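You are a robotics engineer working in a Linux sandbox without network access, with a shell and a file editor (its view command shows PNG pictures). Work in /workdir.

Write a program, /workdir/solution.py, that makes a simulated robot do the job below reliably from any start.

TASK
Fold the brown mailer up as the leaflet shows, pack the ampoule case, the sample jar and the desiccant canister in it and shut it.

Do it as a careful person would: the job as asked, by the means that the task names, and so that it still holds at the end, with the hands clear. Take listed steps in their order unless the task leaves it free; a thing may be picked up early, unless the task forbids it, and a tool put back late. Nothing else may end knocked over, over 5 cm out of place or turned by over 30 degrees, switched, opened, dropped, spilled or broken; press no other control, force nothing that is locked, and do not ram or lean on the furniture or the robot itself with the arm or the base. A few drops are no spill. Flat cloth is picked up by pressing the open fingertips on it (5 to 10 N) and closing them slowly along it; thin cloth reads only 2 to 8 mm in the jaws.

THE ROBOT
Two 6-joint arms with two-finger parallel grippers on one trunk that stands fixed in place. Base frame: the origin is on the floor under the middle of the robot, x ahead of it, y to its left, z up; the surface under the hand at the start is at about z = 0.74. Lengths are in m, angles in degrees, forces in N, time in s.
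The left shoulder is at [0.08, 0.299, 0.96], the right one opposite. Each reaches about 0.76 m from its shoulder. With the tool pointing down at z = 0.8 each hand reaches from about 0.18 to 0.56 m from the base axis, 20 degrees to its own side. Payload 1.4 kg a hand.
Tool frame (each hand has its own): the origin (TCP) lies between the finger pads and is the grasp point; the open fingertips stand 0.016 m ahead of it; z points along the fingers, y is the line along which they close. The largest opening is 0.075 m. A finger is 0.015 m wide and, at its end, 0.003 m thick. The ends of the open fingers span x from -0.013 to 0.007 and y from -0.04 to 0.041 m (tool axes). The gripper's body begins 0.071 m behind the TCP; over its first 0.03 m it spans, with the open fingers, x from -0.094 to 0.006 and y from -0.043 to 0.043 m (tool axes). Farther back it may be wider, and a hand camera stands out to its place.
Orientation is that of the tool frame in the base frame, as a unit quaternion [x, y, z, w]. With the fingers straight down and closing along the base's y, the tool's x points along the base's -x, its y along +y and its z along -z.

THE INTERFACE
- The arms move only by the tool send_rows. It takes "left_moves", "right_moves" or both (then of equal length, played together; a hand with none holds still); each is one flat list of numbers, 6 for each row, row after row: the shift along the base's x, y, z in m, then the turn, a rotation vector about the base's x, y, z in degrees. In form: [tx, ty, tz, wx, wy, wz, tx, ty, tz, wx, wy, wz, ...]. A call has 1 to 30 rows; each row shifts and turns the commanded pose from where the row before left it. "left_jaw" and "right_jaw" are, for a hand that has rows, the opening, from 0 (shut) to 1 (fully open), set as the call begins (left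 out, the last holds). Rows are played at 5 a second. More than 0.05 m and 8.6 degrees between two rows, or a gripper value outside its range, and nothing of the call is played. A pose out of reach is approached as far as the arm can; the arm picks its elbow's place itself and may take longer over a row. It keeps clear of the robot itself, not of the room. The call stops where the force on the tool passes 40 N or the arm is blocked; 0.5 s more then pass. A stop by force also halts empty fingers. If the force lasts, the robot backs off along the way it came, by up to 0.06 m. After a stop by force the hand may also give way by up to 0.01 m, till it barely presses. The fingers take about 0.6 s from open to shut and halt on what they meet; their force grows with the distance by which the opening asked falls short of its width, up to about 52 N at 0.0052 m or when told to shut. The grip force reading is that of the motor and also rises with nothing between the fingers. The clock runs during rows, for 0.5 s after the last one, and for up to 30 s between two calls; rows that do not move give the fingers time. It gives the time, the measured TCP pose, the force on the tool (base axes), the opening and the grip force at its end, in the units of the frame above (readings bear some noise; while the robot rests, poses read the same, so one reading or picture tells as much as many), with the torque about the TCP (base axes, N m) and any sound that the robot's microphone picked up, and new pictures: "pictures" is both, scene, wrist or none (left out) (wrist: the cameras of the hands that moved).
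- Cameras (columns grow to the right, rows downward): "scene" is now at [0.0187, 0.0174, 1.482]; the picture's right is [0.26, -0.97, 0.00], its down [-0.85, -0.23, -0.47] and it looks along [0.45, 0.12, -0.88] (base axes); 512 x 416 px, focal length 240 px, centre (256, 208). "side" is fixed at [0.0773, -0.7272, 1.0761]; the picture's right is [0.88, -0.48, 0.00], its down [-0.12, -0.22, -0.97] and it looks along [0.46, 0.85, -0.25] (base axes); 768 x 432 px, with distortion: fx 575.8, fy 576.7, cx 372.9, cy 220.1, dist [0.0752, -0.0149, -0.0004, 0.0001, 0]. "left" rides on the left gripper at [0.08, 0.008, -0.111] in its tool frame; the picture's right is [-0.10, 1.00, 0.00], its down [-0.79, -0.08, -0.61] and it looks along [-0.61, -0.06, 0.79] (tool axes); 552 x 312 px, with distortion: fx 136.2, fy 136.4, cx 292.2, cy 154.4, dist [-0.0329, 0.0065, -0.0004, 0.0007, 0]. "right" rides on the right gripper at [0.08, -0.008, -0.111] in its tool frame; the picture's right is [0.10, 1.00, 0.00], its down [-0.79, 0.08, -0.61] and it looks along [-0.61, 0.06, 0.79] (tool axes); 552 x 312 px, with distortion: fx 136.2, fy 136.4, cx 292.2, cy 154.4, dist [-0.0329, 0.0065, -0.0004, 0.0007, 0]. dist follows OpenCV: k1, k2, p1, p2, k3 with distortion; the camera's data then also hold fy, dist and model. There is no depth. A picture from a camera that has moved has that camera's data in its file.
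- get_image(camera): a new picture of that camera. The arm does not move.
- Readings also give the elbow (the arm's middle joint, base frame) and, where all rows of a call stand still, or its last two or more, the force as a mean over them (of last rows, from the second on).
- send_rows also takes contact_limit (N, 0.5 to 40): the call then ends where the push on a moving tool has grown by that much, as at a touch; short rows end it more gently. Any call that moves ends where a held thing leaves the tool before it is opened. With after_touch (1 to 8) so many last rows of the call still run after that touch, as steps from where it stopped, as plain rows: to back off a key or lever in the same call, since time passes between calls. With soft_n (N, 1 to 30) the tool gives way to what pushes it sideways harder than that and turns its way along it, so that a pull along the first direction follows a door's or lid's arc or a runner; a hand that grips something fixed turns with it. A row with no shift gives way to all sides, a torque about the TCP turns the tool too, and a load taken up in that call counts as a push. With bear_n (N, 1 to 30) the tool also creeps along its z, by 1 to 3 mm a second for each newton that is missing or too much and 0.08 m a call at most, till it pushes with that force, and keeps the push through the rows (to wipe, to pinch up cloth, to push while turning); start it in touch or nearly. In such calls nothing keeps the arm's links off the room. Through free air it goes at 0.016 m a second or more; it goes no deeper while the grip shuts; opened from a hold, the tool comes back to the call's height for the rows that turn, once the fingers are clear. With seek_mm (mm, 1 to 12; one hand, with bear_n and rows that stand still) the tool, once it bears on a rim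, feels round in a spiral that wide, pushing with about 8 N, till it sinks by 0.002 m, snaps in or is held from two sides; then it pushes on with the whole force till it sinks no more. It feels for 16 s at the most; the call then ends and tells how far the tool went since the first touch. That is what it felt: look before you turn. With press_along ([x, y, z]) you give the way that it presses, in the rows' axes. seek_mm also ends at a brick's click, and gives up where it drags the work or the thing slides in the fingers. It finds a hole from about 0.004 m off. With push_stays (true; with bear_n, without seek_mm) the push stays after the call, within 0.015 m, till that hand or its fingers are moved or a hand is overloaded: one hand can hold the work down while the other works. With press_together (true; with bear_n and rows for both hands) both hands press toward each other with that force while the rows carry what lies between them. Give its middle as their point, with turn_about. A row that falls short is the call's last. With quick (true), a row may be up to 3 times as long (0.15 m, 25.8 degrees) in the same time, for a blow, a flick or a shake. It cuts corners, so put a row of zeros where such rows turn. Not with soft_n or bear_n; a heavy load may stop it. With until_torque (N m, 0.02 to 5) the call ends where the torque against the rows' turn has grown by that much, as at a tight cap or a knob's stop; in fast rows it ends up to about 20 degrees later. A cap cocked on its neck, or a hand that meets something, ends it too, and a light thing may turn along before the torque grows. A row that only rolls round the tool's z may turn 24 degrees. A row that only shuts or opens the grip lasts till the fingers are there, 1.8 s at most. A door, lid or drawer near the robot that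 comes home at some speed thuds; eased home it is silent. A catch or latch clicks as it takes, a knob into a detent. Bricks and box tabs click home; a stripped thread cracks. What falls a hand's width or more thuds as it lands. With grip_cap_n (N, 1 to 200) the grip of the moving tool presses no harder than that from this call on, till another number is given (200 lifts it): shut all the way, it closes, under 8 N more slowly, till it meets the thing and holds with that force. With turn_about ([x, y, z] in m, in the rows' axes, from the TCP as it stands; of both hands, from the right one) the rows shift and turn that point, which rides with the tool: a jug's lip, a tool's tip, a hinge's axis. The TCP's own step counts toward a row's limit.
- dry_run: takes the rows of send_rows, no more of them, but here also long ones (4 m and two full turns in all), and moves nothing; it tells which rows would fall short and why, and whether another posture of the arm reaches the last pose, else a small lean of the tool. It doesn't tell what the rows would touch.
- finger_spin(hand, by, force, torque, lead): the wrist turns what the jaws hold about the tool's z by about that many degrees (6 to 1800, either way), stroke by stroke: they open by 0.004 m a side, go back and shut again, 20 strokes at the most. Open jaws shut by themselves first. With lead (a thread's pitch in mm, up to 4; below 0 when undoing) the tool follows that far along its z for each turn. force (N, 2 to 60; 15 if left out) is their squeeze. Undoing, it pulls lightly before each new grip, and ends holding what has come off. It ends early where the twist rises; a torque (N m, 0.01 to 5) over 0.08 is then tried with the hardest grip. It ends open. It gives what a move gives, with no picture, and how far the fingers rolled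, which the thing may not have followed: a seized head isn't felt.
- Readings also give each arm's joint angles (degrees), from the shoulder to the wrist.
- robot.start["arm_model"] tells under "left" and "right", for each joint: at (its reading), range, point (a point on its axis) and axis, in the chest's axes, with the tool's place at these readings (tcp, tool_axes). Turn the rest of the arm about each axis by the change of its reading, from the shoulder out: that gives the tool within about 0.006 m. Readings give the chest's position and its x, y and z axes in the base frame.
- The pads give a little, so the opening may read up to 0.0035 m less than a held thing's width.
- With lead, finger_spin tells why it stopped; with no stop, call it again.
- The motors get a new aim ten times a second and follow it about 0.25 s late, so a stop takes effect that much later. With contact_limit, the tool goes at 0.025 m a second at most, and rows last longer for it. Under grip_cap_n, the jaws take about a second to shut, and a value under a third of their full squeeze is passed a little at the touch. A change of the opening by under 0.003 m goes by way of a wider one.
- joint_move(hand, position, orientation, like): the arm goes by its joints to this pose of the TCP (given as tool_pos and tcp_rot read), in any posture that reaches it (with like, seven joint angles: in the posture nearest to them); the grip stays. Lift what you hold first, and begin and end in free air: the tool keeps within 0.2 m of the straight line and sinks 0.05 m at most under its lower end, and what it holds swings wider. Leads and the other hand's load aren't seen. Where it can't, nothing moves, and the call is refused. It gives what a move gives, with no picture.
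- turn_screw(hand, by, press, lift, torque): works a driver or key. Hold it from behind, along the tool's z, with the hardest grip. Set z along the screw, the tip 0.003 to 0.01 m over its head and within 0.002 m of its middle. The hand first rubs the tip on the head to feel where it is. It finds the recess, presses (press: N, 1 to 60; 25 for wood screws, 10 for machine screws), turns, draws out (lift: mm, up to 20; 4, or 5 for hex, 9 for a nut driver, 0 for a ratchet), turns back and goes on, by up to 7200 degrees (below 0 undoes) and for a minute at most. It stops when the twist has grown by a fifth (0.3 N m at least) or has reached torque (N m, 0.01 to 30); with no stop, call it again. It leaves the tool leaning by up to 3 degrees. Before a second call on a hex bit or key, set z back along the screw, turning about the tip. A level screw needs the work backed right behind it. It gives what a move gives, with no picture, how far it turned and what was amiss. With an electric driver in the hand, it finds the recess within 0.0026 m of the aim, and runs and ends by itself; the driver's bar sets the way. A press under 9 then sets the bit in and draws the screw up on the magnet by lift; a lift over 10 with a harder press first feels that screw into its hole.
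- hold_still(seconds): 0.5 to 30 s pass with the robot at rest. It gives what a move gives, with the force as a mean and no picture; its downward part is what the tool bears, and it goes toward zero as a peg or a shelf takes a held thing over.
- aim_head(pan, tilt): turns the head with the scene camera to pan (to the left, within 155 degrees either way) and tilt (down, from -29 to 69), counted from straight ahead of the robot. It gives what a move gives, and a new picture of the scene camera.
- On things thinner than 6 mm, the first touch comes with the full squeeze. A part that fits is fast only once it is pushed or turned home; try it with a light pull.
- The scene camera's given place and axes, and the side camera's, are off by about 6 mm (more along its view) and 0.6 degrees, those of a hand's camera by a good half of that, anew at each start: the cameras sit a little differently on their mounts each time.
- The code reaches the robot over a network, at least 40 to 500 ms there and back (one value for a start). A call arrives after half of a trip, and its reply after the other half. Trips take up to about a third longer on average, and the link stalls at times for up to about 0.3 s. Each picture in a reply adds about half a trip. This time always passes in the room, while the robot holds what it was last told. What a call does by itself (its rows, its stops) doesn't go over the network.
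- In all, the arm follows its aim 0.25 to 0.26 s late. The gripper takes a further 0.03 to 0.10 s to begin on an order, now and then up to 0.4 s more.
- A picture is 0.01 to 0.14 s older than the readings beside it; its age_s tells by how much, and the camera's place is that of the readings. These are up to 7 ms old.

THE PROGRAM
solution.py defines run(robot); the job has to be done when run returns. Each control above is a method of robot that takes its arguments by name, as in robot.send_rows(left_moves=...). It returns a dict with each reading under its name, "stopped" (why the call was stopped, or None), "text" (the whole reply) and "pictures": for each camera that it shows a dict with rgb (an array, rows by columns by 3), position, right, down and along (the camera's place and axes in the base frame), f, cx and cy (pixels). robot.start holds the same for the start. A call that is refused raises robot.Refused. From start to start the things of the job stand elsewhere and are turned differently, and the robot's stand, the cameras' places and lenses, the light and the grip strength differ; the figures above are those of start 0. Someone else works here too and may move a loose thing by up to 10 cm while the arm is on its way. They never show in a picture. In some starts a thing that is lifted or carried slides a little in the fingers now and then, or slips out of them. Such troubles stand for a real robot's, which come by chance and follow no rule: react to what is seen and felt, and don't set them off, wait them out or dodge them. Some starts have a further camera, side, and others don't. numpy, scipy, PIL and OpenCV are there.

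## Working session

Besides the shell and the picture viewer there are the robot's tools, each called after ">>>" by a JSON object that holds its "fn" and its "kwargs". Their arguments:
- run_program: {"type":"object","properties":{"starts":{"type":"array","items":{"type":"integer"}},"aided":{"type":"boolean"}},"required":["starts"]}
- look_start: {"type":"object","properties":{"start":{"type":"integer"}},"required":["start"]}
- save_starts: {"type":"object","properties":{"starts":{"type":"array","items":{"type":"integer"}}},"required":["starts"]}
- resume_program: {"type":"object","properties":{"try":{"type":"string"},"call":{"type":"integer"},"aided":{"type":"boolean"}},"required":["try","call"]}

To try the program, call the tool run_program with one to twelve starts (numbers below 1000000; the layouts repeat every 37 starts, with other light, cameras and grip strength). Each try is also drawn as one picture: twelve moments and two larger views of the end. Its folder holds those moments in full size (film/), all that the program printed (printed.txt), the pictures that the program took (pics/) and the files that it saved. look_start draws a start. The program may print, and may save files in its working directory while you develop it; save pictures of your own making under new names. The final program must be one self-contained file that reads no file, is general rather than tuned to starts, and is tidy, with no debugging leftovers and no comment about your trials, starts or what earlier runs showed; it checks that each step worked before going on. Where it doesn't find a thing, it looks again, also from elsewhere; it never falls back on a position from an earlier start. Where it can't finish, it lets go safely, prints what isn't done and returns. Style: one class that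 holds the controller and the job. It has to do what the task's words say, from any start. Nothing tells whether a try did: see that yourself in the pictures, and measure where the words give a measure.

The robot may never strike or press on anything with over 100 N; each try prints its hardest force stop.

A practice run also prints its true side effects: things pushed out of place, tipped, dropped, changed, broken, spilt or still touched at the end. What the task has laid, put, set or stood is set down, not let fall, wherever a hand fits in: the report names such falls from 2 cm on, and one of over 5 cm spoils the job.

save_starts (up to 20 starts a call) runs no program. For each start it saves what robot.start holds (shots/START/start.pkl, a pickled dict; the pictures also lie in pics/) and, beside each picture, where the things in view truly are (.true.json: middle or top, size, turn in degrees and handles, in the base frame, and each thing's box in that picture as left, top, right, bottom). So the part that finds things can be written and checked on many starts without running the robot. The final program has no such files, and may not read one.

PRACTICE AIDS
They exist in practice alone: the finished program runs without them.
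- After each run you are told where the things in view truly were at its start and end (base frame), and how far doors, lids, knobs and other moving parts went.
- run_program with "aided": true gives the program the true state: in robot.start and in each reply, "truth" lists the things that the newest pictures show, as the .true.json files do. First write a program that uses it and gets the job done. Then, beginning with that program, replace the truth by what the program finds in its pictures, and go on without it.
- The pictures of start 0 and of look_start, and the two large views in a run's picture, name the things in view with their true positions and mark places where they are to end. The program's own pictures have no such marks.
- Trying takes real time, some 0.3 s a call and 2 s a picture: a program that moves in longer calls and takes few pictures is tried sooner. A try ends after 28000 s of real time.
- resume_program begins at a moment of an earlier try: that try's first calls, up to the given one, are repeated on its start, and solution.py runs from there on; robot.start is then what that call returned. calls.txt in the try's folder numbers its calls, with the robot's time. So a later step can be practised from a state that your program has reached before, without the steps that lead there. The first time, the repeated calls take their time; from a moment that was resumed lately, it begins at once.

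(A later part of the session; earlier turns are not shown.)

```bash
cd /workdir; cat > ends.py <<'E'
import cv2,glob,sys,numpy as np
tiles=[]
for d in sorted(glob.glob('runs/%s_start*'%sys.argv[1])):
    im=cv2.imread(sorted(glob.glob(d+'/pics/*_scene.png'))[-1])
    t=cv2.resize(im[160:235,190:310],None,fx=2.6,fy=2.6,interpolation=cv2.INTER_CUBIC)
    cv2.putText(t,d.split('start')[1],(4,18),0,.6,(0,255,255),2); tiles.append(t)
while len(tiles)%4: tiles.append(tiles[0]*0)
cv2.imwrite('v/ends.png',np.vstack([np.hstack(tiles[i:i+4]) for i in range(0,len(tiles),4)]))
E
python ends.py 096
```

```text
(no output)
```

View /workdir/v/ends.png

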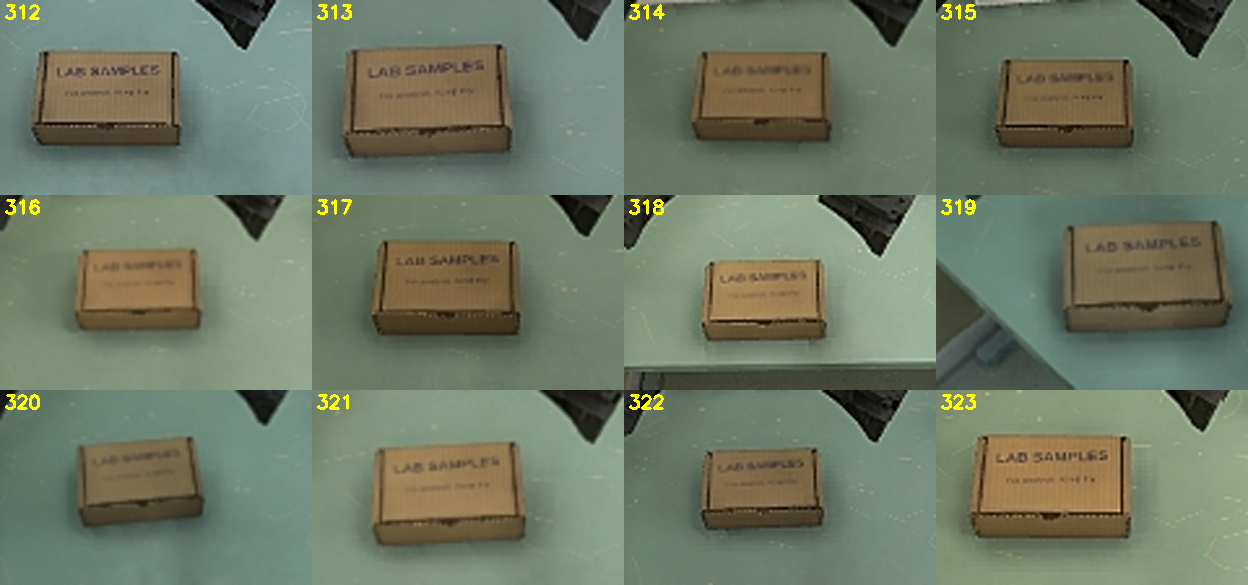

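>>> {"fn": "run_program", "kwargs": {"starts": [324,325,326,327,328,329,330,331,332,333,334,336]}}

```text
start 324: the program ran to its end; ended at 893 s after 402 calls; force stops 0; side effects: none; picture: runs/097_start324/film.png
truly, at the start (base frame, m): brown mailer middle [0.459, 0.116, 0.741], turned -104.0 degrees; ampoule case middle [0.385, -0.161, 0.749], turned 13.0 degrees; brown mailer inside top [0.463, 0.115, 0.743], turned -104.0 degrees; sample jar middle [0.663, 0.323, 0.752], turned -152.0 degrees; desiccant canister middle [0.599, 0.393, 0.748], turned 129.0 degrees; brown mailer right front ear middle [0.353, 0.025, 0.741], turned to -0.0 degrees (shut 90.0, open 0.0); brown mailer right inner wall middle [0.415, -0.065, 0.741], turned to 0.0 degrees (shut 90.0, open 0.0); brown mailer right wall top middle [0.422, -0.034, 0.741], turned to 0.0 degrees (shut 90.0, open 0.0); brown mailer right outer wall middle [0.43, -0.003, 0.741], turned to -0.0 degrees (shut 90.0, open 0.0); brown mailer left front ear middle [0.406, 0.246, 0.741], turned to -0.0 degrees (shut 90.0, open 0.0); brown mailer front wall middle [0.378, 0.136, 0.741], turned to 0.0 degrees (shut 90.0, open 0.0); brown mailer right back ear middle [0.511, -0.013, 0.741], turned to 0.0 degrees (shut 90.0, open 0.0); brown mailer left outer wall middle [0.488, 0.235, 0.741], turned to -0.0 degrees (shut 90.0, open 0.0); brown mailer left wall top middle [0.495, 0.267, 0.741], turned to 0.0 degrees (shut 90.0, open 0.0); brown mailer left inner wall middle [0.503, 0.298, 0.741], turned to 0.0 degrees (shut 90.0, open 0.0); brown mailer back wall middle [0.54, 0.097, 0.741], turned to -0.0 degrees (shut 90.0, open 0.0)
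truly, at the end (base frame, m): brown mailer middle [0.446, 0.055, 0.741], turned -88.0 degrees; ampoule case middle [0.449, 0.016, 0.752], turned 2.0 degrees; brown mailer inside top [0.45, 0.055, 0.743], turned -88.0 degrees; sample jar middle [0.46, 0.095, 0.755], turned -149.0 degrees; desiccant canister middle [0.425, 0.064, 0.751], turned 124.0 degrees; brown mailer left wall top middle [0.443, 0.145, 0.799], turned to 93.5 degrees (shut 90.0, open 0.0); brown mailer left front ear middle [0.413, 0.144, 0.769], turned to 89.5 degrees (shut 90.0, open 0.0); brown mailer left outer wall middle [0.443, 0.148, 0.771], turned to 89.5 degrees (shut 90.0, open 0.0); brown mailer left inner wall middle [0.443, 0.141, 0.771], turned to 85.7 degrees (shut 90.0, open 0.0); brown mailer left lid wing middle [0.45, 0.134, 0.776], turned to 99.2 degrees (shut 90.0, open 0.0); brown mailer left back ear middle [0.476, 0.146, 0.771], turned to 89.7 degrees (shut 90.0, open 0.0); hose plug middle [0.445, -0.445, 0.747], turned -180.0 degrees; hose plug middle [0.49, -0.405, 0.747], turned -180.0 degrees; brown mailer lid middle [0.452, 0.055, 0.797], turned to 97.1 degrees (shut 90.0, open 0.0); hose plug middle [0.4, -0.49, 0.747], turned -180.0 degrees; brown mailer front wall middle [0.392, 0.053, 0.77], turned to 89.7 degrees (shut 90.0, open 0.0)
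truly, parts that move: brown mailer right front ear turns from 90 (shut) to 0 (open) degrees: -0 at the start, -77.1 to 153.9 on the way, 89.5 at the end; brown mailer right inner wall turns from 90 (shut) to 0 (open) degrees: 0 at the start, 0 to 110.2 on the way, 93.7 at the end; brown mailer right wall top turns from 90 (shut) to 0 (open) degrees: 0 at the start, 0 to 99.2 on the way, 85.6 at the end; brown mailer right outer wall turns from 90 (shut) to 0 (open) degrees: -0 at the start, -0 to 90.5 on the way, 89.5 at the end; brown mailer left front ear turns from 90 (shut) to 0 (open) degrees: -0 at the start, -77.1 to 162.8 on the way, 89.5 at the end; brown mailer front wall turns from 90 (shut) to 0 (open) degrees: 0 at the start, 0 to 160.6 on the way, 89.7 at the end; brown mailer right back ear turns from 90 (shut) to 0 (open) degrees: 0 at the start, -77.6 to 167.3 on the way, 89.5 at the end; brown mailer left outer wall turns from 90 (shut) to 0 (open) degrees: -0 at the start, -0.1 to 90.5 on the way, 89.5 at the end
Setback with the front wall: stopped in row 4 (right hand): the arm was blocked; the commanded pose is now the measured one
The mailer is folded, packed and shut.

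start 325: the program ran to its end; ended at 966 s after 386 calls; force stops 0; side effects: none; picture: runs/097_start325/film.png
truly, at the start (base frame, m): brown mailer middle [0.451, 0.134, 0.741], turned -36.0 degrees; ampoule case middle [0.339, -0.115, 0.749], turned 124.0 degrees; brown mailer inside top [0.454, 0.137, 0.743], turned -36.0 degrees; sample jar middle [0.391, 0.38, 0.752], turned -20.0 degrees; desiccant canister middle [0.633, 0.386, 0.748], turned -139.0 degrees; brown mailer left inner wall middle [0.3, 0.243, 0.741], turned to 0.0 degrees (shut 90.0, open 0.0); brown mailer left wall top middle [0.326, 0.224, 0.741], turned to 0.0 degrees (shut 90.0, open 0.0); brown mailer left outer wall middle [0.352, 0.205, 0.741], turned to -0.0 degrees (shut 90.0, open 0.0); brown mailer front wall middle [0.403, 0.067, 0.741], turned to 0.0 degrees (shut 90.0, open 0.0); brown mailer left back ear middle [0.407, 0.266, 0.741], turned to 0.0 degrees (shut 90.0, open 0.0); brown mailer left front ear middle [0.311, 0.134, 0.741], turned to -0.0 degrees (shut 90.0, open 0.0); brown mailer right front ear middle [0.496, 0.001, 0.741], turned to -0.0 degrees (shut 90.0, open 0.0); brown mailer left lid wing middle [0.464, 0.328, 0.741], turned to 0.0 degrees (shut 90.0, open 0.0); brown mailer back wall middle [0.5, 0.201, 0.741], turned to -0.0 degrees (shut 90.0, open 0.0); brown mailer lid middle [0.548, 0.267, 0.741], turned to -0.0 degrees (shut 90.0, open 0.0); brown mailer right outer wall middle [0.551, 0.062, 0.741], turned to -0.0 degrees (shut 90.0, open 0.0)
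truly, at the end (base frame, m): brown mailer middle [0.438, 0.085, 0.741], turned -88.0 degrees; ampoule case middle [0.442, 0.045, 0.752], turned -177.0 degrees; brown mailer inside top [0.442, 0.085, 0.743], turned -88.0 degrees; sample jar middle [0.454, 0.124, 0.755], turned -32.0 degrees; desiccant canister middle [0.42, 0.095, 0.751], turned -112.0 degrees; brown mailer left wall top middle [0.434, 0.175, 0.8], turned to 81.6 degrees (shut 90.0, open 0.0); brown mailer left front ear middle [0.404, 0.173, 0.769], turned to 89.5 degrees (shut 90.0, open 0.0); brown mailer left outer wall middle [0.434, 0.178, 0.771], turned to 89.6 degrees (shut 90.0, open 0.0); brown mailer left inner wall middle [0.435, 0.171, 0.772], turned to 97.6 degrees (shut 90.0, open 0.0); brown mailer left lid wing middle [0.441, 0.163, 0.776], turned to 99.6 degrees (shut 90.0, open 0.0); hose plug middle [0.395, -0.395, 0.747], turned -180.0 degrees; hose plug middle [0.44, -0.355, 0.747], turned -180.0 degrees; brown mailer left back ear middle [0.467, 0.176, 0.771], turned to 89.6 degrees (shut 90.0, open 0.0); hose plug middle [0.35, -0.44, 0.747], turned -180.0 degrees; brown mailer lid middle [0.444, 0.085, 0.797], turned to 96.7 degrees (shut 90.0, open 0.0); brown mailer front wall middle [0.384, 0.082, 0.77], turned to 89.9 degrees (shut 90.0, open 0.0)
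truly, parts that move: brown mailer left inner wall turns from 90 (shut) to 0 (open) degrees: 0 at the start, -0.2 to 111.9 on the way, 97.6 at the end; brown mailer left wall top turns from 90 (shut) to 0 (open) degrees: 0 at the start, -0.2 to 99.4 on the way, 81.6 at the end; brown mailer left outer wall turns from 90 (shut) to 0 (open) degrees: -0 at the start, -0 to 90.5 on the way, 89.6 at the end; brown mailer front wall turns from 90 (shut) to 0 (open) degrees: 0 at the start, -0.1 to 160.4 on the way, 89.9 at the end; brown mailer left back ear turns from 90 (shut) to 0 (open) degrees: 0 at the start, -73.7 to 159.9 on the way, 89.6 at the end; brown mailer left front ear turns from 90 (shut) to 0 (open) degrees: -0 at the start, -76.6 to 160.1 on the way, 89.5 at the end; brown mailer right front ear turns from 90 (shut) to 0 (open) degrees: -0 at the start, -76.6 to 156.2 on the way, 89.5 at the end; brown mailer left lid wing turns from 90 (shut) to 0 (open) degrees: 0 at the start, 0 to 172 on the way, 99.6 at the end
The mailer is folded, packed and shut.

start 326: the program ran to its end; ended at 844 s after 370 calls; force stops 0; side effects: none; picture: runs/097_start326/film.png
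truly, at the start (base frame, m): brown mailer middle [0.415, 0.216, 0.741], turned -168.0 degrees; ampoule case middle [0.411, -0.136, 0.749], turned 147.0 degrees; brown mailer inside top [0.416, 0.212, 0.743], turned -168.0 degrees; sample jar middle [0.489, 0.408, 0.752], turned 35.0 degrees; desiccant canister middle [0.306, 0.37, 0.748], turned -133.0 degrees; brown mailer right lid wing middle [0.347, 0.034, 0.741], turned to 0.0 degrees (shut 90.0, open 0.0); brown mailer right back ear middle [0.32, 0.114, 0.741], turned to 0.0 degrees (shut 90.0, open 0.0); brown mailer right inner wall middle [0.232, 0.179, 0.741], turned to -0.0 degrees (shut 90.0, open 0.0); brown mailer right wall top middle [0.264, 0.185, 0.741], turned to -0.0 degrees (shut 90.0, open 0.0); brown mailer right outer wall middle [0.295, 0.192, 0.741], turned to -0.0 degrees (shut 90.0, open 0.0); brown mailer right front ear middle [0.288, 0.274, 0.741], turned to -0.0 degrees (shut 90.0, open 0.0); brown mailer lid middle [0.448, 0.055, 0.741], turned to -0.0 degrees (shut 90.0, open 0.0); brown mailer front wall middle [0.399, 0.297, 0.741], turned to 0.0 degrees (shut 90.0, open 0.0); brown mailer back wall middle [0.432, 0.135, 0.741], turned to -0.0 degrees (shut 90.0, open 0.0); brown mailer tuck flap middle [0.464, -0.021, 0.741], turned to -0.0 degrees (shut 90.0, open 0.0); brown mailer left front ear middle [0.51, 0.319, 0.741], turned to -0.0 degrees (shut 90.0, open 0.0)
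truly, at the end (base frame, m): brown mailer middle [0.437, 0.055, 0.741], turned -89.0 degrees; ampoule case middle [0.438, 0.015, 0.752], turned -179.0 degrees; brown mailer inside top [0.441, 0.055, 0.743], turned -89.0 degrees; sample jar middle [0.454, 0.093, 0.755], turned 23.0 degrees; brown mailer left wall top middle [0.435, 0.146, 0.799], turned to 92.7 degrees (shut 90.0, open 0.0); brown mailer left front ear middle [0.405, 0.145, 0.77], turned to 89.5 degrees (shut 90.0, open 0.0); brown mailer left outer wall middle [0.435, 0.149, 0.771], turned to 89.5 degrees (shut 90.0, open 0.0); brown mailer left inner wall middle [0.436, 0.142, 0.771], turned to 86.6 degrees (shut 90.0, open 0.0); brown mailer left lid wing middle [0.443, 0.134, 0.776], turned to 98.7 degrees (shut 90.0, open 0.0); brown mailer left back ear middle [0.468, 0.146, 0.771], turned to 89.6 degrees (shut 90.0, open 0.0); hose plug middle [0.44, -0.405, 0.747], turned -180.0 degrees; hose plug middle [0.395, -0.445, 0.747], turned -180.0 degrees; brown mailer lid middle [0.443, 0.055, 0.797], turned to 97.6 degrees (shut 90.0, open 0.0); hose plug middle [0.35, -0.49, 0.747], turned -180.0 degrees; brown mailer front wall middle [0.382, 0.055, 0.77], turned to 89.0 degrees (shut 90.0, open 0.0); brown mailer tuck flap middle [0.388, 0.055, 0.769], turned to 81.1 degrees (shut 90.0, open 0.0)
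truly, parts that move: brown mailer right lid wing turns from 90 (shut) to 0 (open) degrees: 0 at the start, 0 to 172 on the way, 98.9 at the end; brown mailer right back ear turns from 90 (shut) to 0 (open) degrees: 0 at the start, -77.7 to 165.8 on the way, 89.4 at the end; brown mailer right inner wall turns from 90 (shut) to 0 (open) degrees: -0 at the start, -0 to 110.1 on the way, 92.7 at the end; brown mailer right wall top turns from 90 (shut) to 0 (open) degrees: -0 at the start, -0 to 99.5 on the way, 86.6 at the end; brown mailer right outer wall turns from 90 (shut) to 0 (open) degrees: -0 at the start, -0 to 90.5 on the way, 89.5 at the end; brown mailer right front ear turns from 90 (shut) to 0 (open) degrees: -0 at the start, -76.8 to 151.6 on the way, 89.5 at the end; brown mailer lid turns from 90 (shut) to 0 (open) degrees: -0 at the start, -84 to 97.7 on the way, 97.6 at the end; brown mailer front wall turns from 90 (shut) to 0 (open) degrees: 0 at the start, 0 to 160.5 on the way, 89 at the end
Setback with the front wall: stopped in row 4 (right hand): the arm was blocked; the commanded pose is now the measured one
The mailer is folded, packed and shut.

start 327: the program ran to its end; ended at 920 s after 390 calls; force stops 0; side effects: none; picture: runs/097_start327/film.png
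truly, at the start (base frame, m): brown mailer middle [0.365, 0.145, 0.741], turned -167.0 degrees; ampoule case middle [0.303, -0.233, 0.749], turned -13.0 degrees; brown mailer inside top [0.366, 0.141, 0.743], turned -167.0 degrees; sample jar middle [0.461, 0.448, 0.752], turned -136.0 degrees; desiccant canister middle [0.378, 0.324, 0.748], turned -98.0 degrees; brown mailer right back ear middle [0.273, 0.04, 0.741], turned to 0.0 degrees (shut 90.0, open 0.0); brown mailer right lid wing middle [0.302, -0.039, 0.741], turned to 0.0 degrees (shut 90.0, open 0.0); brown mailer front wall middle [0.346, 0.226, 0.741], turned to 0.0 degrees (shut 90.0, open 0.0); brown mailer right outer wall middle [0.245, 0.117, 0.741], turned to -0.0 degrees (shut 90.0, open 0.0); brown mailer right wall top middle [0.214, 0.11, 0.741], turned to -0.0 degrees (shut 90.0, open 0.0); brown mailer right inner wall middle [0.183, 0.103, 0.741], turned to -0.0 degrees (shut 90.0, open 0.0); brown mailer back wall middle [0.384, 0.064, 0.741], turned to -0.0 degrees (shut 90.0, open 0.0); brown mailer lid middle [0.402, -0.015, 0.741], turned to -0.0 degrees (shut 90.0, open 0.0); brown mailer left front ear middle [0.457, 0.25, 0.741], turned to -0.0 degrees (shut 90.0, open 0.0); brown mailer right front ear middle [0.236, 0.199, 0.741], turned to -0.0 degrees (shut 90.0, open 0.0); brown mailer tuck flap middle [0.419, -0.091, 0.741], turned to -0.0 degrees (shut 90.0, open 0.0)
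truly, at the end (base frame, m): brown mailer middle [0.417, 0.055, 0.741], turned -89.0 degrees; ampoule case middle [0.42, 0.014, 0.752], turned 0.0 degrees; brown mailer inside top [0.421, 0.055, 0.743], turned -89.0 degrees; sample jar middle [0.436, 0.089, 0.755], turned -155.0 degrees; desiccant canister middle [0.398, 0.064, 0.751], turned -101.0 degrees; brown mailer left wall top middle [0.416, 0.145, 0.8], turned to 81.2 degrees (shut 90.0, open 0.0); brown mailer left front ear middle [0.385, 0.144, 0.77], turned to 89.5 degrees (shut 90.0, open 0.0); brown mailer left outer wall middle [0.416, 0.148, 0.771], turned to 89.6 degrees (shut 90.0, open 0.0); hose plug middle [0.39, -0.405, 0.747], turned -180.0 degrees; brown mailer left inner wall middle [0.416, 0.141, 0.772], turned to 98.0 degrees (shut 90.0, open 0.0); brown mailer left lid wing middle [0.424, 0.134, 0.776], turned to 99.3 degrees (shut 90.0, open 0.0); brown mailer left back ear middle [0.449, 0.145, 0.772], turned to 89.6 degrees (shut 90.0, open 0.0); hose plug middle [0.345, -0.445, 0.747], turned -180.0 degrees; brown mailer lid middle [0.425, 0.055, 0.797], turned to 98.7 degrees (shut 90.0, open 0.0); hose plug middle [0.3, -0.49, 0.747], turned -180.0 degrees; brown mailer right wall top middle [0.419, -0.035, 0.8], turned to 81.1 degrees (shut 90.0, open 0.0)
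truly, parts that move: brown mailer right back ear turns from 90 (shut) to 0 (open) degrees: 0 at the start, -77.1 to 164.2 on the way, 89.4 at the end; brown mailer right lid wing turns from 90 (shut) to 0 (open) degrees: 0 at the start, 0 to 172 on the way, 99.4 at the end; brown mailer front wall turns from 90 (shut) to 0 (open) degrees: 0 at the start, 0 to 160 on the way, 88.9 at the end; brown mailer right outer wall turns from 90 (shut) to 0 (open) degrees: -0 at the start, -0 to 90.5 on the way, 89.6 at the end; brown mailer right wall top turns from 90 (shut) to 0 (open) degrees: -0 at the start, -0 to 99.2 on the way, 81.1 at the end; brown mailer right inner wall turns from 90 (shut) to 0 (open) degrees: -0 at the start, -0 to 109.9 on the way, 98.1 at the end; brown mailer back wall turns from 90 (shut) to 0 (open) degrees: -0 at the start, -0.7 to 160.6 on the way, 83.7 at the end; brown mailer lid turns from 90 (shut) to 0 (open) degrees: -0 at the start, -84.4 to 98.8 on the way, 98.7 at the end
Setback with the front wall: stopped in row 4 (right hand): the arm was blocked; the commanded pose is now the measured one
The mailer is folded, packed and shut.

start 328: the program ran to its end; ended at 883 s after 375 calls; force stops 0; side effects: none; picture: runs/097_start328/film.png
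truly, at the start (base frame, m): brown mailer middle [0.421, 0.021, 0.741], turned -73.0 degrees; ampoule case middle [0.439, -0.334, 0.749], turned 146.0 degrees; brown mailer inside top [0.425, 0.022, 0.743], turned -73.0 degrees; sample jar middle [0.526, 0.402, 0.752], turned 171.0 degrees; desiccant canister middle [0.417, 0.345, 0.748], turned -171.0 degrees; brown mailer right front ear middle [0.377, -0.112, 0.741], turned to -0.0 degrees (shut 90.0, open 0.0); brown mailer front wall middle [0.342, -0.004, 0.741], turned to 0.0 degrees (shut 90.0, open 0.0); brown mailer right outer wall middle [0.457, -0.096, 0.741], turned to -0.0 degrees (shut 90.0, open 0.0); brown mailer right wall top middle [0.467, -0.127, 0.741], turned to 0.0 degrees (shut 90.0, open 0.0); brown mailer right inner wall middle [0.477, -0.157, 0.741], turned to 0.0 degrees (shut 90.0, open 0.0); brown mailer left front ear middle [0.309, 0.105, 0.741], turned to -0.0 degrees (shut 90.0, open 0.0); brown mailer left inner wall middle [0.365, 0.199, 0.741], turned to 0.0 degrees (shut 90.0, open 0.0); brown mailer left wall top middle [0.375, 0.169, 0.741], turned to 0.0 degrees (shut 90.0, open 0.0); brown mailer left outer wall middle [0.384, 0.138, 0.741], turned to -0.0 degrees (shut 90.0, open 0.0); brown mailer right back ear middle [0.533, -0.063, 0.741], turned to 0.0 degrees (shut 90.0, open 0.0); brown mailer back wall middle [0.5, 0.046, 0.741], turned to -0.0 degrees (shut 90.0, open 0.0)
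truly, at the end (base frame, m): brown mailer middle [0.427, 0.056, 0.741], turned -89.0 degrees; ampoule case middle [0.422, 0.015, 0.752], turned -180.0 degrees; brown mailer inside top [0.431, 0.057, 0.743], turned -89.0 degrees; sample jar middle [0.447, 0.092, 0.755], turned 131.0 degrees; brown mailer left wall top middle [0.425, 0.147, 0.8], turned to 81.4 degrees (shut 90.0, open 0.0); brown mailer left front ear middle [0.394, 0.146, 0.769], turned to 89.5 degrees (shut 90.0, open 0.0); brown mailer left outer wall middle [0.424, 0.15, 0.771], turned to 89.6 degrees (shut 90.0, open 0.0); brown mailer left inner wall middle [0.425, 0.143, 0.772], turned to 97.9 degrees (shut 90.0, open 0.0); brown mailer left lid wing middle [0.432, 0.135, 0.776], turned to 99.0 degrees (shut 90.0, open 0.0); brown mailer left back ear middle [0.457, 0.147, 0.771], turned to 89.7 degrees (shut 90.0, open 0.0); brown mailer lid middle [0.433, 0.057, 0.797], turned to 97.4 degrees (shut 90.0, open 0.0); brown mailer front wall middle [0.373, 0.055, 0.77], turned to 90.1 degrees (shut 90.0, open 0.0); brown mailer right wall top middle [0.429, -0.034, 0.8], turned to 81.5 degrees (shut 90.0, open 0.0); brown mailer tuck flap middle [0.378, 0.055, 0.769], turned to 81.4 degrees (shut 90.0, open 0.0); hose plug middle [0.49, -0.455, 0.747], turned -180.0 degrees; brown mailer right front ear middle [0.398, -0.034, 0.769], turned to 89.5 degrees (shut 90.0, open 0.0)
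truly, parts that move: brown mailer right front ear turns from 90 (shut) to 0 (open) degrees: -0 at the start, -76.4 to 150.4 on the way, 89.5 at the end; brown mailer front wall turns from 90 (shut) to 0 (open) degrees: 0 at the start, 0 to 160.4 on the way, 90.1 at the end; brown mailer right outer wall turns from 90 (shut) to 0 (open) degrees: -0 at the start, -0.1 to 90.5 on the way, 89.6 at the end; brown mailer right wall top turns from 90 (shut) to 0 (open) degrees: 0 at the start, 0 to 99.4 on the way, 81.5 at the end; brown mailer right inner wall turns from 90 (shut) to 0 (open) degrees: 0 at the start, 0 to 111.7 on the way, 97.7 at the end; brown mailer left front ear turns from 90 (shut) to 0 (open) degrees: -0 at the start, -76.4 to 159.8 on the way, 89.5 at the end; brown mailer left inner wall turns from 90 (shut) to 0 (open) degrees: 0 at the start, 0 to 110.4 on the way, 97.9 at the end; brown mailer left wall top turns from 90 (shut) to 0 (open) degrees: 0 at the start, 0 to 99.4 on the way, 81.4 at the end
The mailer is folded, packed and shut.

start 329: the program ran to its end; ended at 926 s after 398 calls; force stops 1, the hardest at 40 N; side effects: none; picture: runs/097_start329/film.png
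truly, at the start (base frame, m): brown mailer middle [0.373, 0.138, 0.741], turned -68.0 degrees; ampoule case middle [0.367, -0.258, 0.749], turned 146.0 degrees; brown mailer inside top [0.376, 0.14, 0.743], turned -68.0 degrees; sample jar middle [0.676, 0.322, 0.752], turned -11.0 degrees; desiccant canister middle [0.395, 0.37, 0.748], turned 23.0 degrees; brown mailer right front ear middle [0.341, 0.002, 0.741], turned to -0.0 degrees (shut 90.0, open 0.0); brown mailer front wall middle [0.296, 0.107, 0.741], turned to 0.0 degrees (shut 90.0, open 0.0); brown mailer right outer wall middle [0.419, 0.025, 0.741], turned to -0.0 degrees (shut 90.0, open 0.0); brown mailer right wall top middle [0.432, -0.005, 0.741], turned to 0.0 degrees (shut 90.0, open 0.0); brown mailer right inner wall middle [0.444, -0.034, 0.741], turned to 0.0 degrees (shut 90.0, open 0.0); brown mailer left wall top middle [0.314, 0.282, 0.741], turned to 0.0 degrees (shut 90.0, open 0.0); brown mailer left outer wall middle [0.326, 0.252, 0.741], turned to -0.0 degrees (shut 90.0, open 0.0); brown mailer left inner wall middle [0.302, 0.311, 0.741], turned to 0.0 degrees (shut 90.0, open 0.0); brown mailer left front ear middle [0.254, 0.212, 0.741], turned to -0.0 degrees (shut 90.0, open 0.0); brown mailer left back ear middle [0.405, 0.274, 0.741], turned to 0.0 degrees (shut 90.0, open 0.0); brown mailer right back ear middle [0.492, 0.064, 0.741], turned to 0.0 degrees (shut 90.0, open 0.0)
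truly, at the end (base frame, m): brown mailer middle [0.433, 0.049, 0.741], turned -88.0 degrees; ampoule case middle [0.435, 0.007, 0.752], turned -179.0 degrees; brown mailer inside top [0.437, 0.049, 0.743], turned -88.0 degrees; sample jar middle [0.452, 0.087, 0.755], turned -9.0 degrees; desiccant canister middle [0.416, 0.06, 0.751], turned 44.0 degrees; brown mailer left wall top middle [0.43, 0.139, 0.799], turned to 92.5 degrees (shut 90.0, open 0.0); brown mailer left front ear middle [0.399, 0.138, 0.769], turned to 89.5 degrees (shut 90.0, open 0.0); brown mailer left outer wall middle [0.43, 0.142, 0.771], turned to 89.5 degrees (shut 90.0, open 0.0); brown mailer left inner wall middle [0.43, 0.135, 0.771], turned to 86.8 degrees (shut 90.0, open 0.0); brown mailer left lid wing middle [0.438, 0.128, 0.776], turned to 99.3 degrees (shut 90.0, open 0.0); brown mailer left back ear middle [0.463, 0.14, 0.771], turned to 89.6 degrees (shut 90.0, open 0.0); brown mailer lid middle [0.44, 0.049, 0.797], turned to 97.7 degrees (shut 90.0, open 0.0); hose plug middle [0.44, -0.455, 0.747], turned -180.0 degrees; brown mailer front wall middle [0.379, 0.047, 0.77], turned to 89.5 degrees (shut 90.0, open 0.0); brown mailer tuck flap middle [0.385, 0.047, 0.769], turned to 81.1 degrees (shut 90.0, open 0.0); brown mailer right wall top middle [0.437, -0.041, 0.8], turned to 80.6 degrees (shut 90.0, open 0.0)
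truly, parts that move: brown mailer right front ear turns from 90 (shut) to 0 (open) degrees: -0 at the start, -76.4 to 148.2 on the way, 89.5 at the end; brown mailer front wall turns from 90 (shut) to 0 (open) degrees: 0 at the start, 0 to 160.4 on the way, 89.5 at the end; brown mailer right outer wall turns from 90 (shut) to 0 (open) degrees: -0 at the start, -0 to 90.5 on the way, 89.6 at the end; brown mailer right wall top turns from 90 (shut) to 0 (open) degrees: 0 at the start, 0 to 99.4 on the way, 80.6 at the end; brown mailer right inner wall turns from 90 (shut) to 0 (open) degrees: 0 at the start, 0 to 110.7 on the way, 98.6 at the end; brown mailer left wall top turns from 90 (shut) to 0 (open) degrees: 0 at the start, -0.2 to 99.2 on the way, 92.5 at the end; brown mailer left outer wall turns from 90 (shut) to 0 (open) degrees: -0 at the start, -0 to 90.5 on the way, 89.5 at the end; brown mailer left inner wall turns from 90 (shut) to 0 (open) degrees: 0 at the start, 0 to 110.6 on the way, 86.8 at the end
The mailer is folded, packed and shut.

start 330: the program ran to its end; ended at 857 s after 384 calls; force stops 1, the hardest at 40 N; side effects: none; picture: runs/097_start330/film.png
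truly, at the start (base frame, m): brown mailer middle [0.332, 0.165, 0.741], turned -83.0 degrees; ampoule case middle [0.403, -0.114, 0.749], turned -49.0 degrees; brown mailer inside top [0.336, 0.166, 0.743], turned -83.0 degrees; sample jar middle [0.537, 0.454, 0.752], turned 49.0 degrees; desiccant canister middle [0.498, 0.381, 0.748], turned 180.0 degrees; brown mailer right front ear middle [0.265, 0.043, 0.741], turned to -0.0 degrees (shut 90.0, open 0.0); brown mailer left outer wall middle [0.317, 0.287, 0.741], turned to -0.0 degrees (shut 90.0, open 0.0); brown mailer left front ear middle [0.237, 0.268, 0.741], turned to -0.0 degrees (shut 90.0, open 0.0); brown mailer left wall top middle [0.314, 0.319, 0.741], turned to 0.0 degrees (shut 90.0, open 0.0); brown mailer right outer wall middle [0.347, 0.043, 0.741], turned to -0.0 degrees (shut 90.0, open 0.0); brown mailer right wall top middle [0.351, 0.011, 0.741], turned to 0.0 degrees (shut 90.0, open 0.0); brown mailer left inner wall middle [0.31, 0.35, 0.741], turned to 0.0 degrees (shut 90.0, open 0.0); brown mailer right inner wall middle [0.354, -0.02, 0.741], turned to 0.0 degrees (shut 90.0, open 0.0); brown mailer left back ear middle [0.399, 0.288, 0.741], turned to 0.0 degrees (shut 90.0, open 0.0); brown mailer front wall middle [0.25, 0.155, 0.741], turned to -0.0 degrees (shut 90.0, open 0.0); brown mailer right back ear middle [0.427, 0.062, 0.741], turned to 0.0 degrees (shut 90.0, open 0.0)
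truly, at the end (base frame, m): brown mailer middle [0.448, 0.045, 0.741], turned -87.0 degrees; ampoule case middle [0.451, 0.006, 0.752], turned 3.0 degrees; brown mailer inside top [0.452, 0.046, 0.743], turned -87.0 degrees; sample jar middle [0.459, 0.082, 0.755], turned 65.0 degrees; desiccant canister middle [0.426, 0.057, 0.751], turned 172.0 degrees; brown mailer left wall top middle [0.443, 0.135, 0.8], turned to 81.8 degrees (shut 90.0, open 0.0); brown mailer left front ear middle [0.412, 0.133, 0.769], turned to 89.5 degrees (shut 90.0, open 0.0); brown mailer left outer wall middle [0.443, 0.139, 0.771], turned to 89.6 degrees (shut 90.0, open 0.0); brown mailer left inner wall middle [0.443, 0.132, 0.772], turned to 97.4 degrees (shut 90.0, open 0.0); brown mailer left lid wing middle [0.45, 0.124, 0.776], turned to 99.1 degrees (shut 90.0, open 0.0); hose plug middle [0.44, -0.405, 0.747], turned -180.0 degrees; hose plug middle [0.395, -0.445, 0.747], turned -180.0 degrees; brown mailer left back ear middle [0.475, 0.137, 0.771], turned to 89.7 degrees (shut 90.0, open 0.0); hose plug middle [0.35, -0.49, 0.747], turned -180.0 degrees; brown mailer lid middle [0.455, 0.046, 0.797], turned to 97.2 degrees (shut 90.0, open 0.0); brown mailer right wall top middle [0.454, -0.045, 0.8], turned to 81.3 degrees (shut 90.0, open 0.0)
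truly, parts that move: brown mailer right front ear turns from 90 (shut) to 0 (open) degrees: -0 at the start, -74.4 to 150.5 on the way, 89.5 at the end; brown mailer left outer wall turns from 90 (shut) to 0 (open) degrees: -0 at the start, -0 to 90.5 on the way, 89.6 at the end; brown mailer left front ear turns from 90 (shut) to 0 (open) degrees: -0 at the start, -74.4 to 162 on the way, 89.5 at the end; brown mailer left wall top turns from 90 (shut) to 0 (open) degrees: 0 at the start, -0.2 to 99.4 on the way, 81.8 at the end; brown mailer right outer wall turns from 90 (shut) to 0 (open) degrees: -0 at the start, -0 to 90.5 on the way, 89.6 at the end; brown mailer right wall top turns from 90 (shut) to 0 (open) degrees: 0 at the start, 0 to 99.3 on the way, 81.3 at the end; brown mailer left inner wall turns from 90 (shut) to 0 (open) degrees: 0 at the start, 0 to 110.4 on the way, 97.4 at the end; brown mailer right inner wall turns from 90 (shut) to 0 (open) degrees: 0 at the start, 0 to 111.1 on the way, 97.9 at the end
Setback with the front wall: stopped in row 4 (right hand): the arm was blocked; the commanded pose is now the measured one
The mailer is folded, packed and shut.

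start 331: the program ran to its end; ended at 945 s after 400 calls; force stops 0; side effects: none; picture: runs/097_start331/film.png
truly, at the start (base frame, m): brown mailer middle [0.28, 0.069, 0.741], turned -74.0 degrees; ampoule case middle [0.251, -0.203, 0.749], turned 15.0 degrees; brown mailer inside top [0.284, 0.07, 0.743], turned -74.0 degrees; sample jar middle [0.439, 0.311, 0.752], turned 29.0 degrees; desiccant canister middle [0.316, 0.361, 0.748], turned 140.0 degrees; brown mailer right outer wall middle [0.314, -0.049, 0.741], turned to -0.0 degrees (shut 90.0, open 0.0); brown mailer right front ear middle [0.233, -0.063, 0.741], turned to -0.0 degrees (shut 90.0, open 0.0); brown mailer right wall top middle [0.323, -0.08, 0.741], turned to 0.0 degrees (shut 90.0, open 0.0); brown mailer front wall middle [0.2, 0.046, 0.741], turned to 0.0 degrees (shut 90.0, open 0.0); brown mailer right inner wall middle [0.332, -0.11, 0.741], turned to 0.0 degrees (shut 90.0, open 0.0); brown mailer right back ear middle [0.39, -0.018, 0.741], turned to 0.0 degrees (shut 90.0, open 0.0); brown mailer back wall middle [0.36, 0.092, 0.741], turned to -0.0 degrees (shut 90.0, open 0.0); brown mailer left inner wall middle [0.228, 0.248, 0.741], turned to 0.0 degrees (shut 90.0, open 0.0); brown mailer left wall top middle [0.237, 0.218, 0.741], turned to 0.0 degrees (shut 90.0, open 0.0); brown mailer left back ear middle [0.327, 0.201, 0.741], turned to 0.0 degrees (shut 90.0, open 0.0); brown mailer left outer wall middle [0.246, 0.187, 0.741], turned to -0.0 degrees (shut 90.0, open 0.0)
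truly, at the end (base frame, m): brown mailer middle [0.428, 0.021, 0.741], turned -89.0 degrees; ampoule case middle [0.43, -0.019, 0.752], turned 1.0 degrees; brown mailer inside top [0.432, 0.021, 0.743], turned -89.0 degrees; sample jar middle [0.445, 0.06, 0.755], turned 32.0 degrees; desiccant canister middle [0.406, 0.032, 0.751], turned 128.0 degrees; brown mailer left wall top middle [0.427, 0.111, 0.8], turned to 81.1 degrees (shut 90.0, open 0.0); hose plug middle [0.34, -0.405, 0.747], turned -180.0 degrees; hose plug middle [0.295, -0.445, 0.747], turned -180.0 degrees; brown mailer left front ear middle [0.396, 0.111, 0.769], turned to 89.8 degrees (shut 90.0, open 0.0); brown mailer left outer wall middle [0.427, 0.115, 0.771], turned to 89.6 degrees (shut 90.0, open 0.0); brown mailer left inner wall middle [0.427, 0.108, 0.772], turned to 98.1 degrees (shut 90.0, open 0.0); brown mailer right wall top middle [0.43, -0.069, 0.8], turned to 82.9 degrees (shut 90.0, open 0.0); brown mailer left lid wing middle [0.433, 0.1, 0.776], turned to 99.4 degrees (shut 90.0, open 0.0); brown mailer left back ear middle [0.459, 0.112, 0.771], turned to 89.8 degrees (shut 90.0, open 0.0); brown mailer right front ear middle [0.399, -0.069, 0.769], turned to 89.5 degrees (shut 90.0, open 0.0); hose plug middle [0.25, -0.49, 0.747], turned -180.0 degrees
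truly, parts that move: brown mailer right outer wall turns from 90 (shut) to 0 (open) degrees: -0 at the start, -0 to 90.5 on the way, 89.5 at the end; brown mailer right front ear turns from 90 (shut) to 0 (open) degrees: -0 at the start, -73.7 to 154.1 on the way, 89.5 at the end; brown mailer right wall top turns from 90 (shut) to 0 (open) degrees: 0 at the start, -3.7 to 98.7 on the way, 82.9 at the end; brown mailer front wall turns from 90 (shut) to 0 (open) degrees: 0 at the start, 0 to 159.5 on the way, 89.8 at the end; brown mailer right inner wall turns from 90 (shut) to 0 (open) degrees: 0 at the start, -1.5 to 110.7 on the way, 96.3 at the end; brown mailer right back ear turns from 90 (shut) to 0 (open) degrees: 0 at the start, -77 to 169.2 on the way, 89.5 at the end; brown mailer back wall turns from 90 (shut) to 0 (open) degrees: -0 at the start, -0.4 to 160.6 on the way, 85.5 at the end; brown mailer left inner wall turns from 90 (shut) to 0 (open) degrees: 0 at the start, -0.1 to 110.7 on the way, 98.1 at the end
The mailer is folded, packed and shut.

start 332: the program ran to its end; ended at 880 s after 386 calls; force stops 0; side effects: none; picture: runs/097_start332/film.png
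truly, at the start (base frame, m): brown mailer middle [0.416, 0.098, 0.741], turned -179.0 degrees; ampoule case middle [0.468, -0.249, 0.749], turned -117.0 degrees; brown mailer inside top [0.416, 0.094, 0.743], turned -179.0 degrees; sample jar middle [0.409, 0.336, 0.752], turned 157.0 degrees; desiccant canister middle [0.53, 0.244, 0.748], turned 15.0 degrees; brown mailer right lid wing middle [0.314, -0.068, 0.741], turned to 0.0 degrees (shut 90.0, open 0.0); brown mailer right back ear middle [0.303, 0.015, 0.741], turned to 0.0 degrees (shut 90.0, open 0.0); brown mailer right wall top middle [0.261, 0.096, 0.741], turned to -0.0 degrees (shut 90.0, open 0.0); brown mailer right outer wall middle [0.293, 0.097, 0.741], turned to -0.0 degrees (shut 90.0, open 0.0); brown mailer lid middle [0.417, -0.067, 0.741], turned to -0.0 degrees (shut 90.0, open 0.0); brown mailer right inner wall middle [0.229, 0.096, 0.741], turned to -0.0 degrees (shut 90.0, open 0.0); brown mailer back wall middle [0.416, 0.015, 0.741], turned to -0.0 degrees (shut 90.0, open 0.0); brown mailer right front ear middle [0.301, 0.178, 0.741], turned to -0.0 degrees (shut 90.0, open 0.0); brown mailer tuck flap middle [0.418, -0.144, 0.741], turned to -0.0 degrees (shut 90.0, open 0.0); brown mailer front wall middle [0.415, 0.18, 0.741], turned to 0.0 degrees (shut 90.0, open 0.0); brown mailer left lid wing middle [0.52, -0.066, 0.741], turned to 0.0 degrees (shut 90.0, open 0.0)
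truly, at the end (base frame, m): brown mailer middle [0.44, 0.061, 0.741], turned -87.0 degrees; ampoule case middle [0.44, 0.021, 0.752], turned -178.0 degrees; brown mailer inside top [0.444, 0.061, 0.743], turned -87.0 degrees; sample jar middle [0.458, 0.098, 0.755], turned 154.0 degrees; desiccant canister middle [0.417, 0.07, 0.751], turned 25.0 degrees; brown mailer left wall top middle [0.436, 0.151, 0.799], turned to 93.0 degrees (shut 90.0, open 0.0); brown mailer left front ear middle [0.405, 0.15, 0.77], turned to 89.5 degrees (shut 90.0, open 0.0); brown mailer left outer wall middle [0.436, 0.155, 0.771], turned to 89.5 degrees (shut 90.0, open 0.0); brown mailer left inner wall middle [0.436, 0.148, 0.771], turned to 86.3 degrees (shut 90.0, open 0.0); brown mailer left lid wing middle [0.444, 0.14, 0.776], turned to 99.4 degrees (shut 90.0, open 0.0); brown mailer left back ear middle [0.469, 0.153, 0.771], turned to 89.6 degrees (shut 90.0, open 0.0); hose plug middle [0.44, -0.405, 0.747], turned -180.0 degrees; hose plug middle [0.395, -0.445, 0.747], turned -180.0 degrees; brown mailer lid middle [0.447, 0.062, 0.797], turned to 97.3 degrees (shut 90.0, open 0.0); hose plug middle [0.35, -0.49, 0.747], turned -180.0 degrees; brown mailer front wall middle [0.386, 0.059, 0.77], turned to 88.7 degrees (shut 90.0, open 0.0)
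truly, parts that move: brown mailer right lid wing turns from 90 (shut) to 0 (open) degrees: 0 at the start, 0 to 172 on the way, 99.2 at the end; brown mailer right back ear turns from 90 (shut) to 0 (open) degrees: 0 at the start, -75.8 to 167.6 on the way, 89.6 at the end; brown mailer right wall top turns from 90 (shut) to 0 (open) degrees: -0 at the start, -0 to 99.5 on the way, 84.7 at the end; brown mailer right outer wall turns from 90 (shut) to 0 (open) degrees: -0 at the start, -0 to 90.5 on the way, 89.5 at the end; brown mailer lid turns from 90 (shut) to 0 (open) degrees: -0 at the start, -83.8 to 97.4 on the way, 97.3 at the end; brown mailer right inner wall turns from 90 (shut) to 0 (open) degrees: -0 at the start, -0 to 110.8 on the way, 94.6 at the end; brown mailer back wall turns from 90 (shut) to 0 (open) degrees: -0 at the start, -0.3 to 160.2 on the way, 85.2 at the end; brown mailer right front ear turns from 90 (shut) to 0 (open) degrees: -0 at the start, -75.6 to 149.7 on the way, 89.5 at the end
Setback with packing the ampoule case: the ampoule case has moved
The mailer is folded, packed and shut.

start 333: the program ran to its end; ended at 840 s after 370 calls; force stops 1, the hardest at 40 N; side effects: none; picture: runs/097_start333/film.png
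truly, at the start (base frame, m): brown mailer middle [0.449, 0.107, 0.742], turned -72.0 degrees; ampoule case middle [0.337, -0.204, 0.749], turned 98.0 degrees; brown mailer inside top [0.453, 0.108, 0.743], turned -72.0 degrees; sample jar middle [0.33, 0.352, 0.752], turned -32.0 degrees; desiccant canister middle [0.508, 0.336, 0.748], turned 88.0 degrees; brown mailer left front ear middle [0.336, 0.19, 0.741], turned to -0.0 degrees (shut 90.0, open 0.0); brown mailer left inner wall middle [0.391, 0.285, 0.742], turned to 0.0 degrees (shut 90.0, open 0.0); brown mailer left wall top middle [0.401, 0.254, 0.742], turned to -0.0 degrees (shut 90.0, open 0.0); brown mailer left outer wall middle [0.411, 0.224, 0.742], turned to -0.0 degrees (shut 90.0, open 0.0); brown mailer front wall middle [0.371, 0.082, 0.741], turned to 0.0 degrees (shut 90.0, open 0.0); brown mailer right front ear middle [0.407, -0.026, 0.741], turned to -0.0 degrees (shut 90.0, open 0.0); brown mailer left back ear middle [0.492, 0.241, 0.742], turned to 0.0 degrees (shut 90.0, open 0.0); brown mailer right outer wall middle [0.487, -0.009, 0.742], turned to 0.0 degrees (shut 90.0, open 0.0); brown mailer right wall top middle [0.497, -0.04, 0.742], turned to 0.0 degrees (shut 90.0, open 0.0); brown mailer back wall middle [0.528, 0.133, 0.742], turned to 0.0 degrees (shut 90.0, open 0.0); brown mailer right inner wall middle [0.507, -0.07, 0.742], turned to 0.0 degrees (shut 90.0, open 0.0)
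truly, at the end (base frame, m): brown mailer middle [0.432, 0.051, 0.741], turned -89.0 degrees; ampoule case middle [0.436, 0.01, 0.752], turned 2.0 degrees; brown mailer inside top [0.436, 0.051, 0.743], turned -89.0 degrees; sample jar middle [0.448, 0.089, 0.755], turned -40.0 degrees; desiccant canister middle [0.412, 0.059, 0.751], turned 86.0 degrees; brown mailer left wall top middle [0.43, 0.142, 0.8], turned to 84.1 degrees (shut 90.0, open 0.0); brown mailer left front ear middle [0.4, 0.141, 0.769], turned to 89.5 degrees (shut 90.0, open 0.0); brown mailer left outer wall middle [0.43, 0.145, 0.771], turned to 89.5 degrees (shut 90.0, open 0.0); brown mailer left inner wall middle [0.43, 0.138, 0.772], turned to 95.1 degrees (shut 90.0, open 0.0); brown mailer left lid wing middle [0.438, 0.13, 0.776], turned to 99.3 degrees (shut 90.0, open 0.0); brown mailer left back ear middle [0.463, 0.142, 0.772], turned to 89.4 degrees (shut 90.0, open 0.0); hose plug middle [0.44, -0.455, 0.747], turned -180.0 degrees; brown mailer lid middle [0.44, 0.052, 0.797], turned to 98.7 degrees (shut 90.0, open 0.0); hose plug middle [0.395, -0.495, 0.747], turned -180.0 degrees; brown mailer front wall middle [0.378, 0.05, 0.77], turned to 89.7 degrees (shut 90.0, open 0.0); brown mailer tuck flap middle [0.384, 0.05, 0.769], turned to 79.9 degrees (shut 90.0, open 0.0)
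truly, parts that move: brown mailer left front ear turns from 90 (shut) to 0 (open) degrees: -0 at the start, -74.4 to 165.2 on the way, 89.5 at the end; brown mailer left inner wall turns from 90 (shut) to 0 (open) degrees: 0 at the start, 0 to 110.3 on the way, 95.1 at the end; brown mailer left wall top turns from 90 (shut) to 0 (open) degrees: -0 at the start, -0.1 to 99.3 on the way, 84.1 at the end; brown mailer left outer wall turns from 90 (shut) to 0 (open) degrees: -0 at the start, -0.1 to 90.5 on the way, 89.5 at the end; brown mailer front wall turns from 90 (shut) to 0 (open) degrees: 0 at the start, 0 to 159.8 on the way, 89.7 at the end; brown mailer right front ear turns from 90 (shut) to 0 (open) degrees: -0 at the start, -74.4 to 148 on the way, 89.5 at the end; brown mailer left back ear turns from 90 (shut) to 0 (open) degrees: 0 at the start, -77.6 to 161.6 on the way, 89.4 at the end; brown mailer right outer wall turns from 90 (shut) to 0 (open) degrees: 0 at the start, 0 to 90.5 on the way, 89.5 at the end
The mailer is folded, packed and shut.

start 334: the program ran to its end; ended at 852 s after 369 calls; force stops 0; side effects: none; picture: runs/097_start334/film.png
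truly, at the start (base frame, m): brown mailer middle [0.406, 0.099, 0.741], turned -155.0 degrees; ampoule case middle [0.383, -0.268, 0.749], turned -160.0 degrees; brown mailer inside top [0.408, 0.095, 0.743], turned -155.0 degrees; sample jar middle [0.364, 0.327, 0.752], turned -55.0 degrees; desiccant canister middle [0.453, 0.353, 0.748], turned 56.0 degrees; brown mailer right inner wall middle [0.237, 0.019, 0.741], turned to -0.0 degrees (shut 90.0, open 0.0); brown mailer right wall top middle [0.266, 0.033, 0.741], turned to -0.0 degrees (shut 90.0, open 0.0); brown mailer right back ear middle [0.338, -0.024, 0.741], turned to 0.0 degrees (shut 90.0, open 0.0); brown mailer right outer wall middle [0.295, 0.047, 0.741], turned to -0.0 degrees (shut 90.0, open 0.0); brown mailer front wall middle [0.371, 0.173, 0.741], turned to 0.0 degrees (shut 90.0, open 0.0); brown mailer right front ear middle [0.268, 0.124, 0.741], turned to -0.0 degrees (shut 90.0, open 0.0); brown mailer right lid wing middle [0.383, -0.095, 0.741], turned to 0.0 degrees (shut 90.0, open 0.0); brown mailer left front ear middle [0.474, 0.221, 0.741], turned to -0.0 degrees (shut 90.0, open 0.0); brown mailer back wall middle [0.441, 0.023, 0.741], turned to -0.0 degrees (shut 90.0, open 0.0); brown mailer lid middle [0.476, -0.05, 0.741], turned to -0.0 degrees (shut 90.0, open 0.0); brown mailer left outer wall middle [0.517, 0.151, 0.741], turned to -0.0 degrees (shut 90.0, open 0.0)
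truly, at the end (base frame, m): brown mailer middle [0.434, 0.048, 0.741], turned -90.0 degrees; ampoule case middle [0.429, 0.008, 0.752], turned -180.0 degrees; brown mailer inside top [0.438, 0.048, 0.743], turned -90.0 degrees; sample jar middle [0.452, 0.083, 0.755], turned -56.0 degrees; desiccant canister middle [0.414, 0.057, 0.751], turned 52.0 degrees; brown mailer left wall top middle [0.434, 0.138, 0.799], turned to 92.9 degrees (shut 90.0, open 0.0); brown mailer left front ear middle [0.404, 0.138, 0.769], turned to 89.5 degrees (shut 90.0, open 0.0); brown mailer left outer wall middle [0.434, 0.141, 0.771], turned to 89.5 degrees (shut 90.0, open 0.0); brown mailer left inner wall middle [0.434, 0.134, 0.771], turned to 86.4 degrees (shut 90.0, open 0.0); brown mailer left lid wing middle [0.441, 0.126, 0.776], turned to 99.3 degrees (shut 90.0, open 0.0); brown mailer left back ear middle [0.467, 0.138, 0.771], turned to 89.6 degrees (shut 90.0, open 0.0); hose plug middle [0.44, -0.455, 0.747], turned -180.0 degrees; brown mailer lid middle [0.441, 0.048, 0.797], turned to 97.3 degrees (shut 90.0, open 0.0); hose plug middle [0.395, -0.495, 0.747], turned -180.0 degrees; brown mailer right wall top middle [0.435, -0.043, 0.8], turned to 81.5 degrees (shut 90.0, open 0.0); brown mailer front wall middle [0.38, 0.048, 0.77], turned to 89.6 degrees (shut 90.0, open 0.0)
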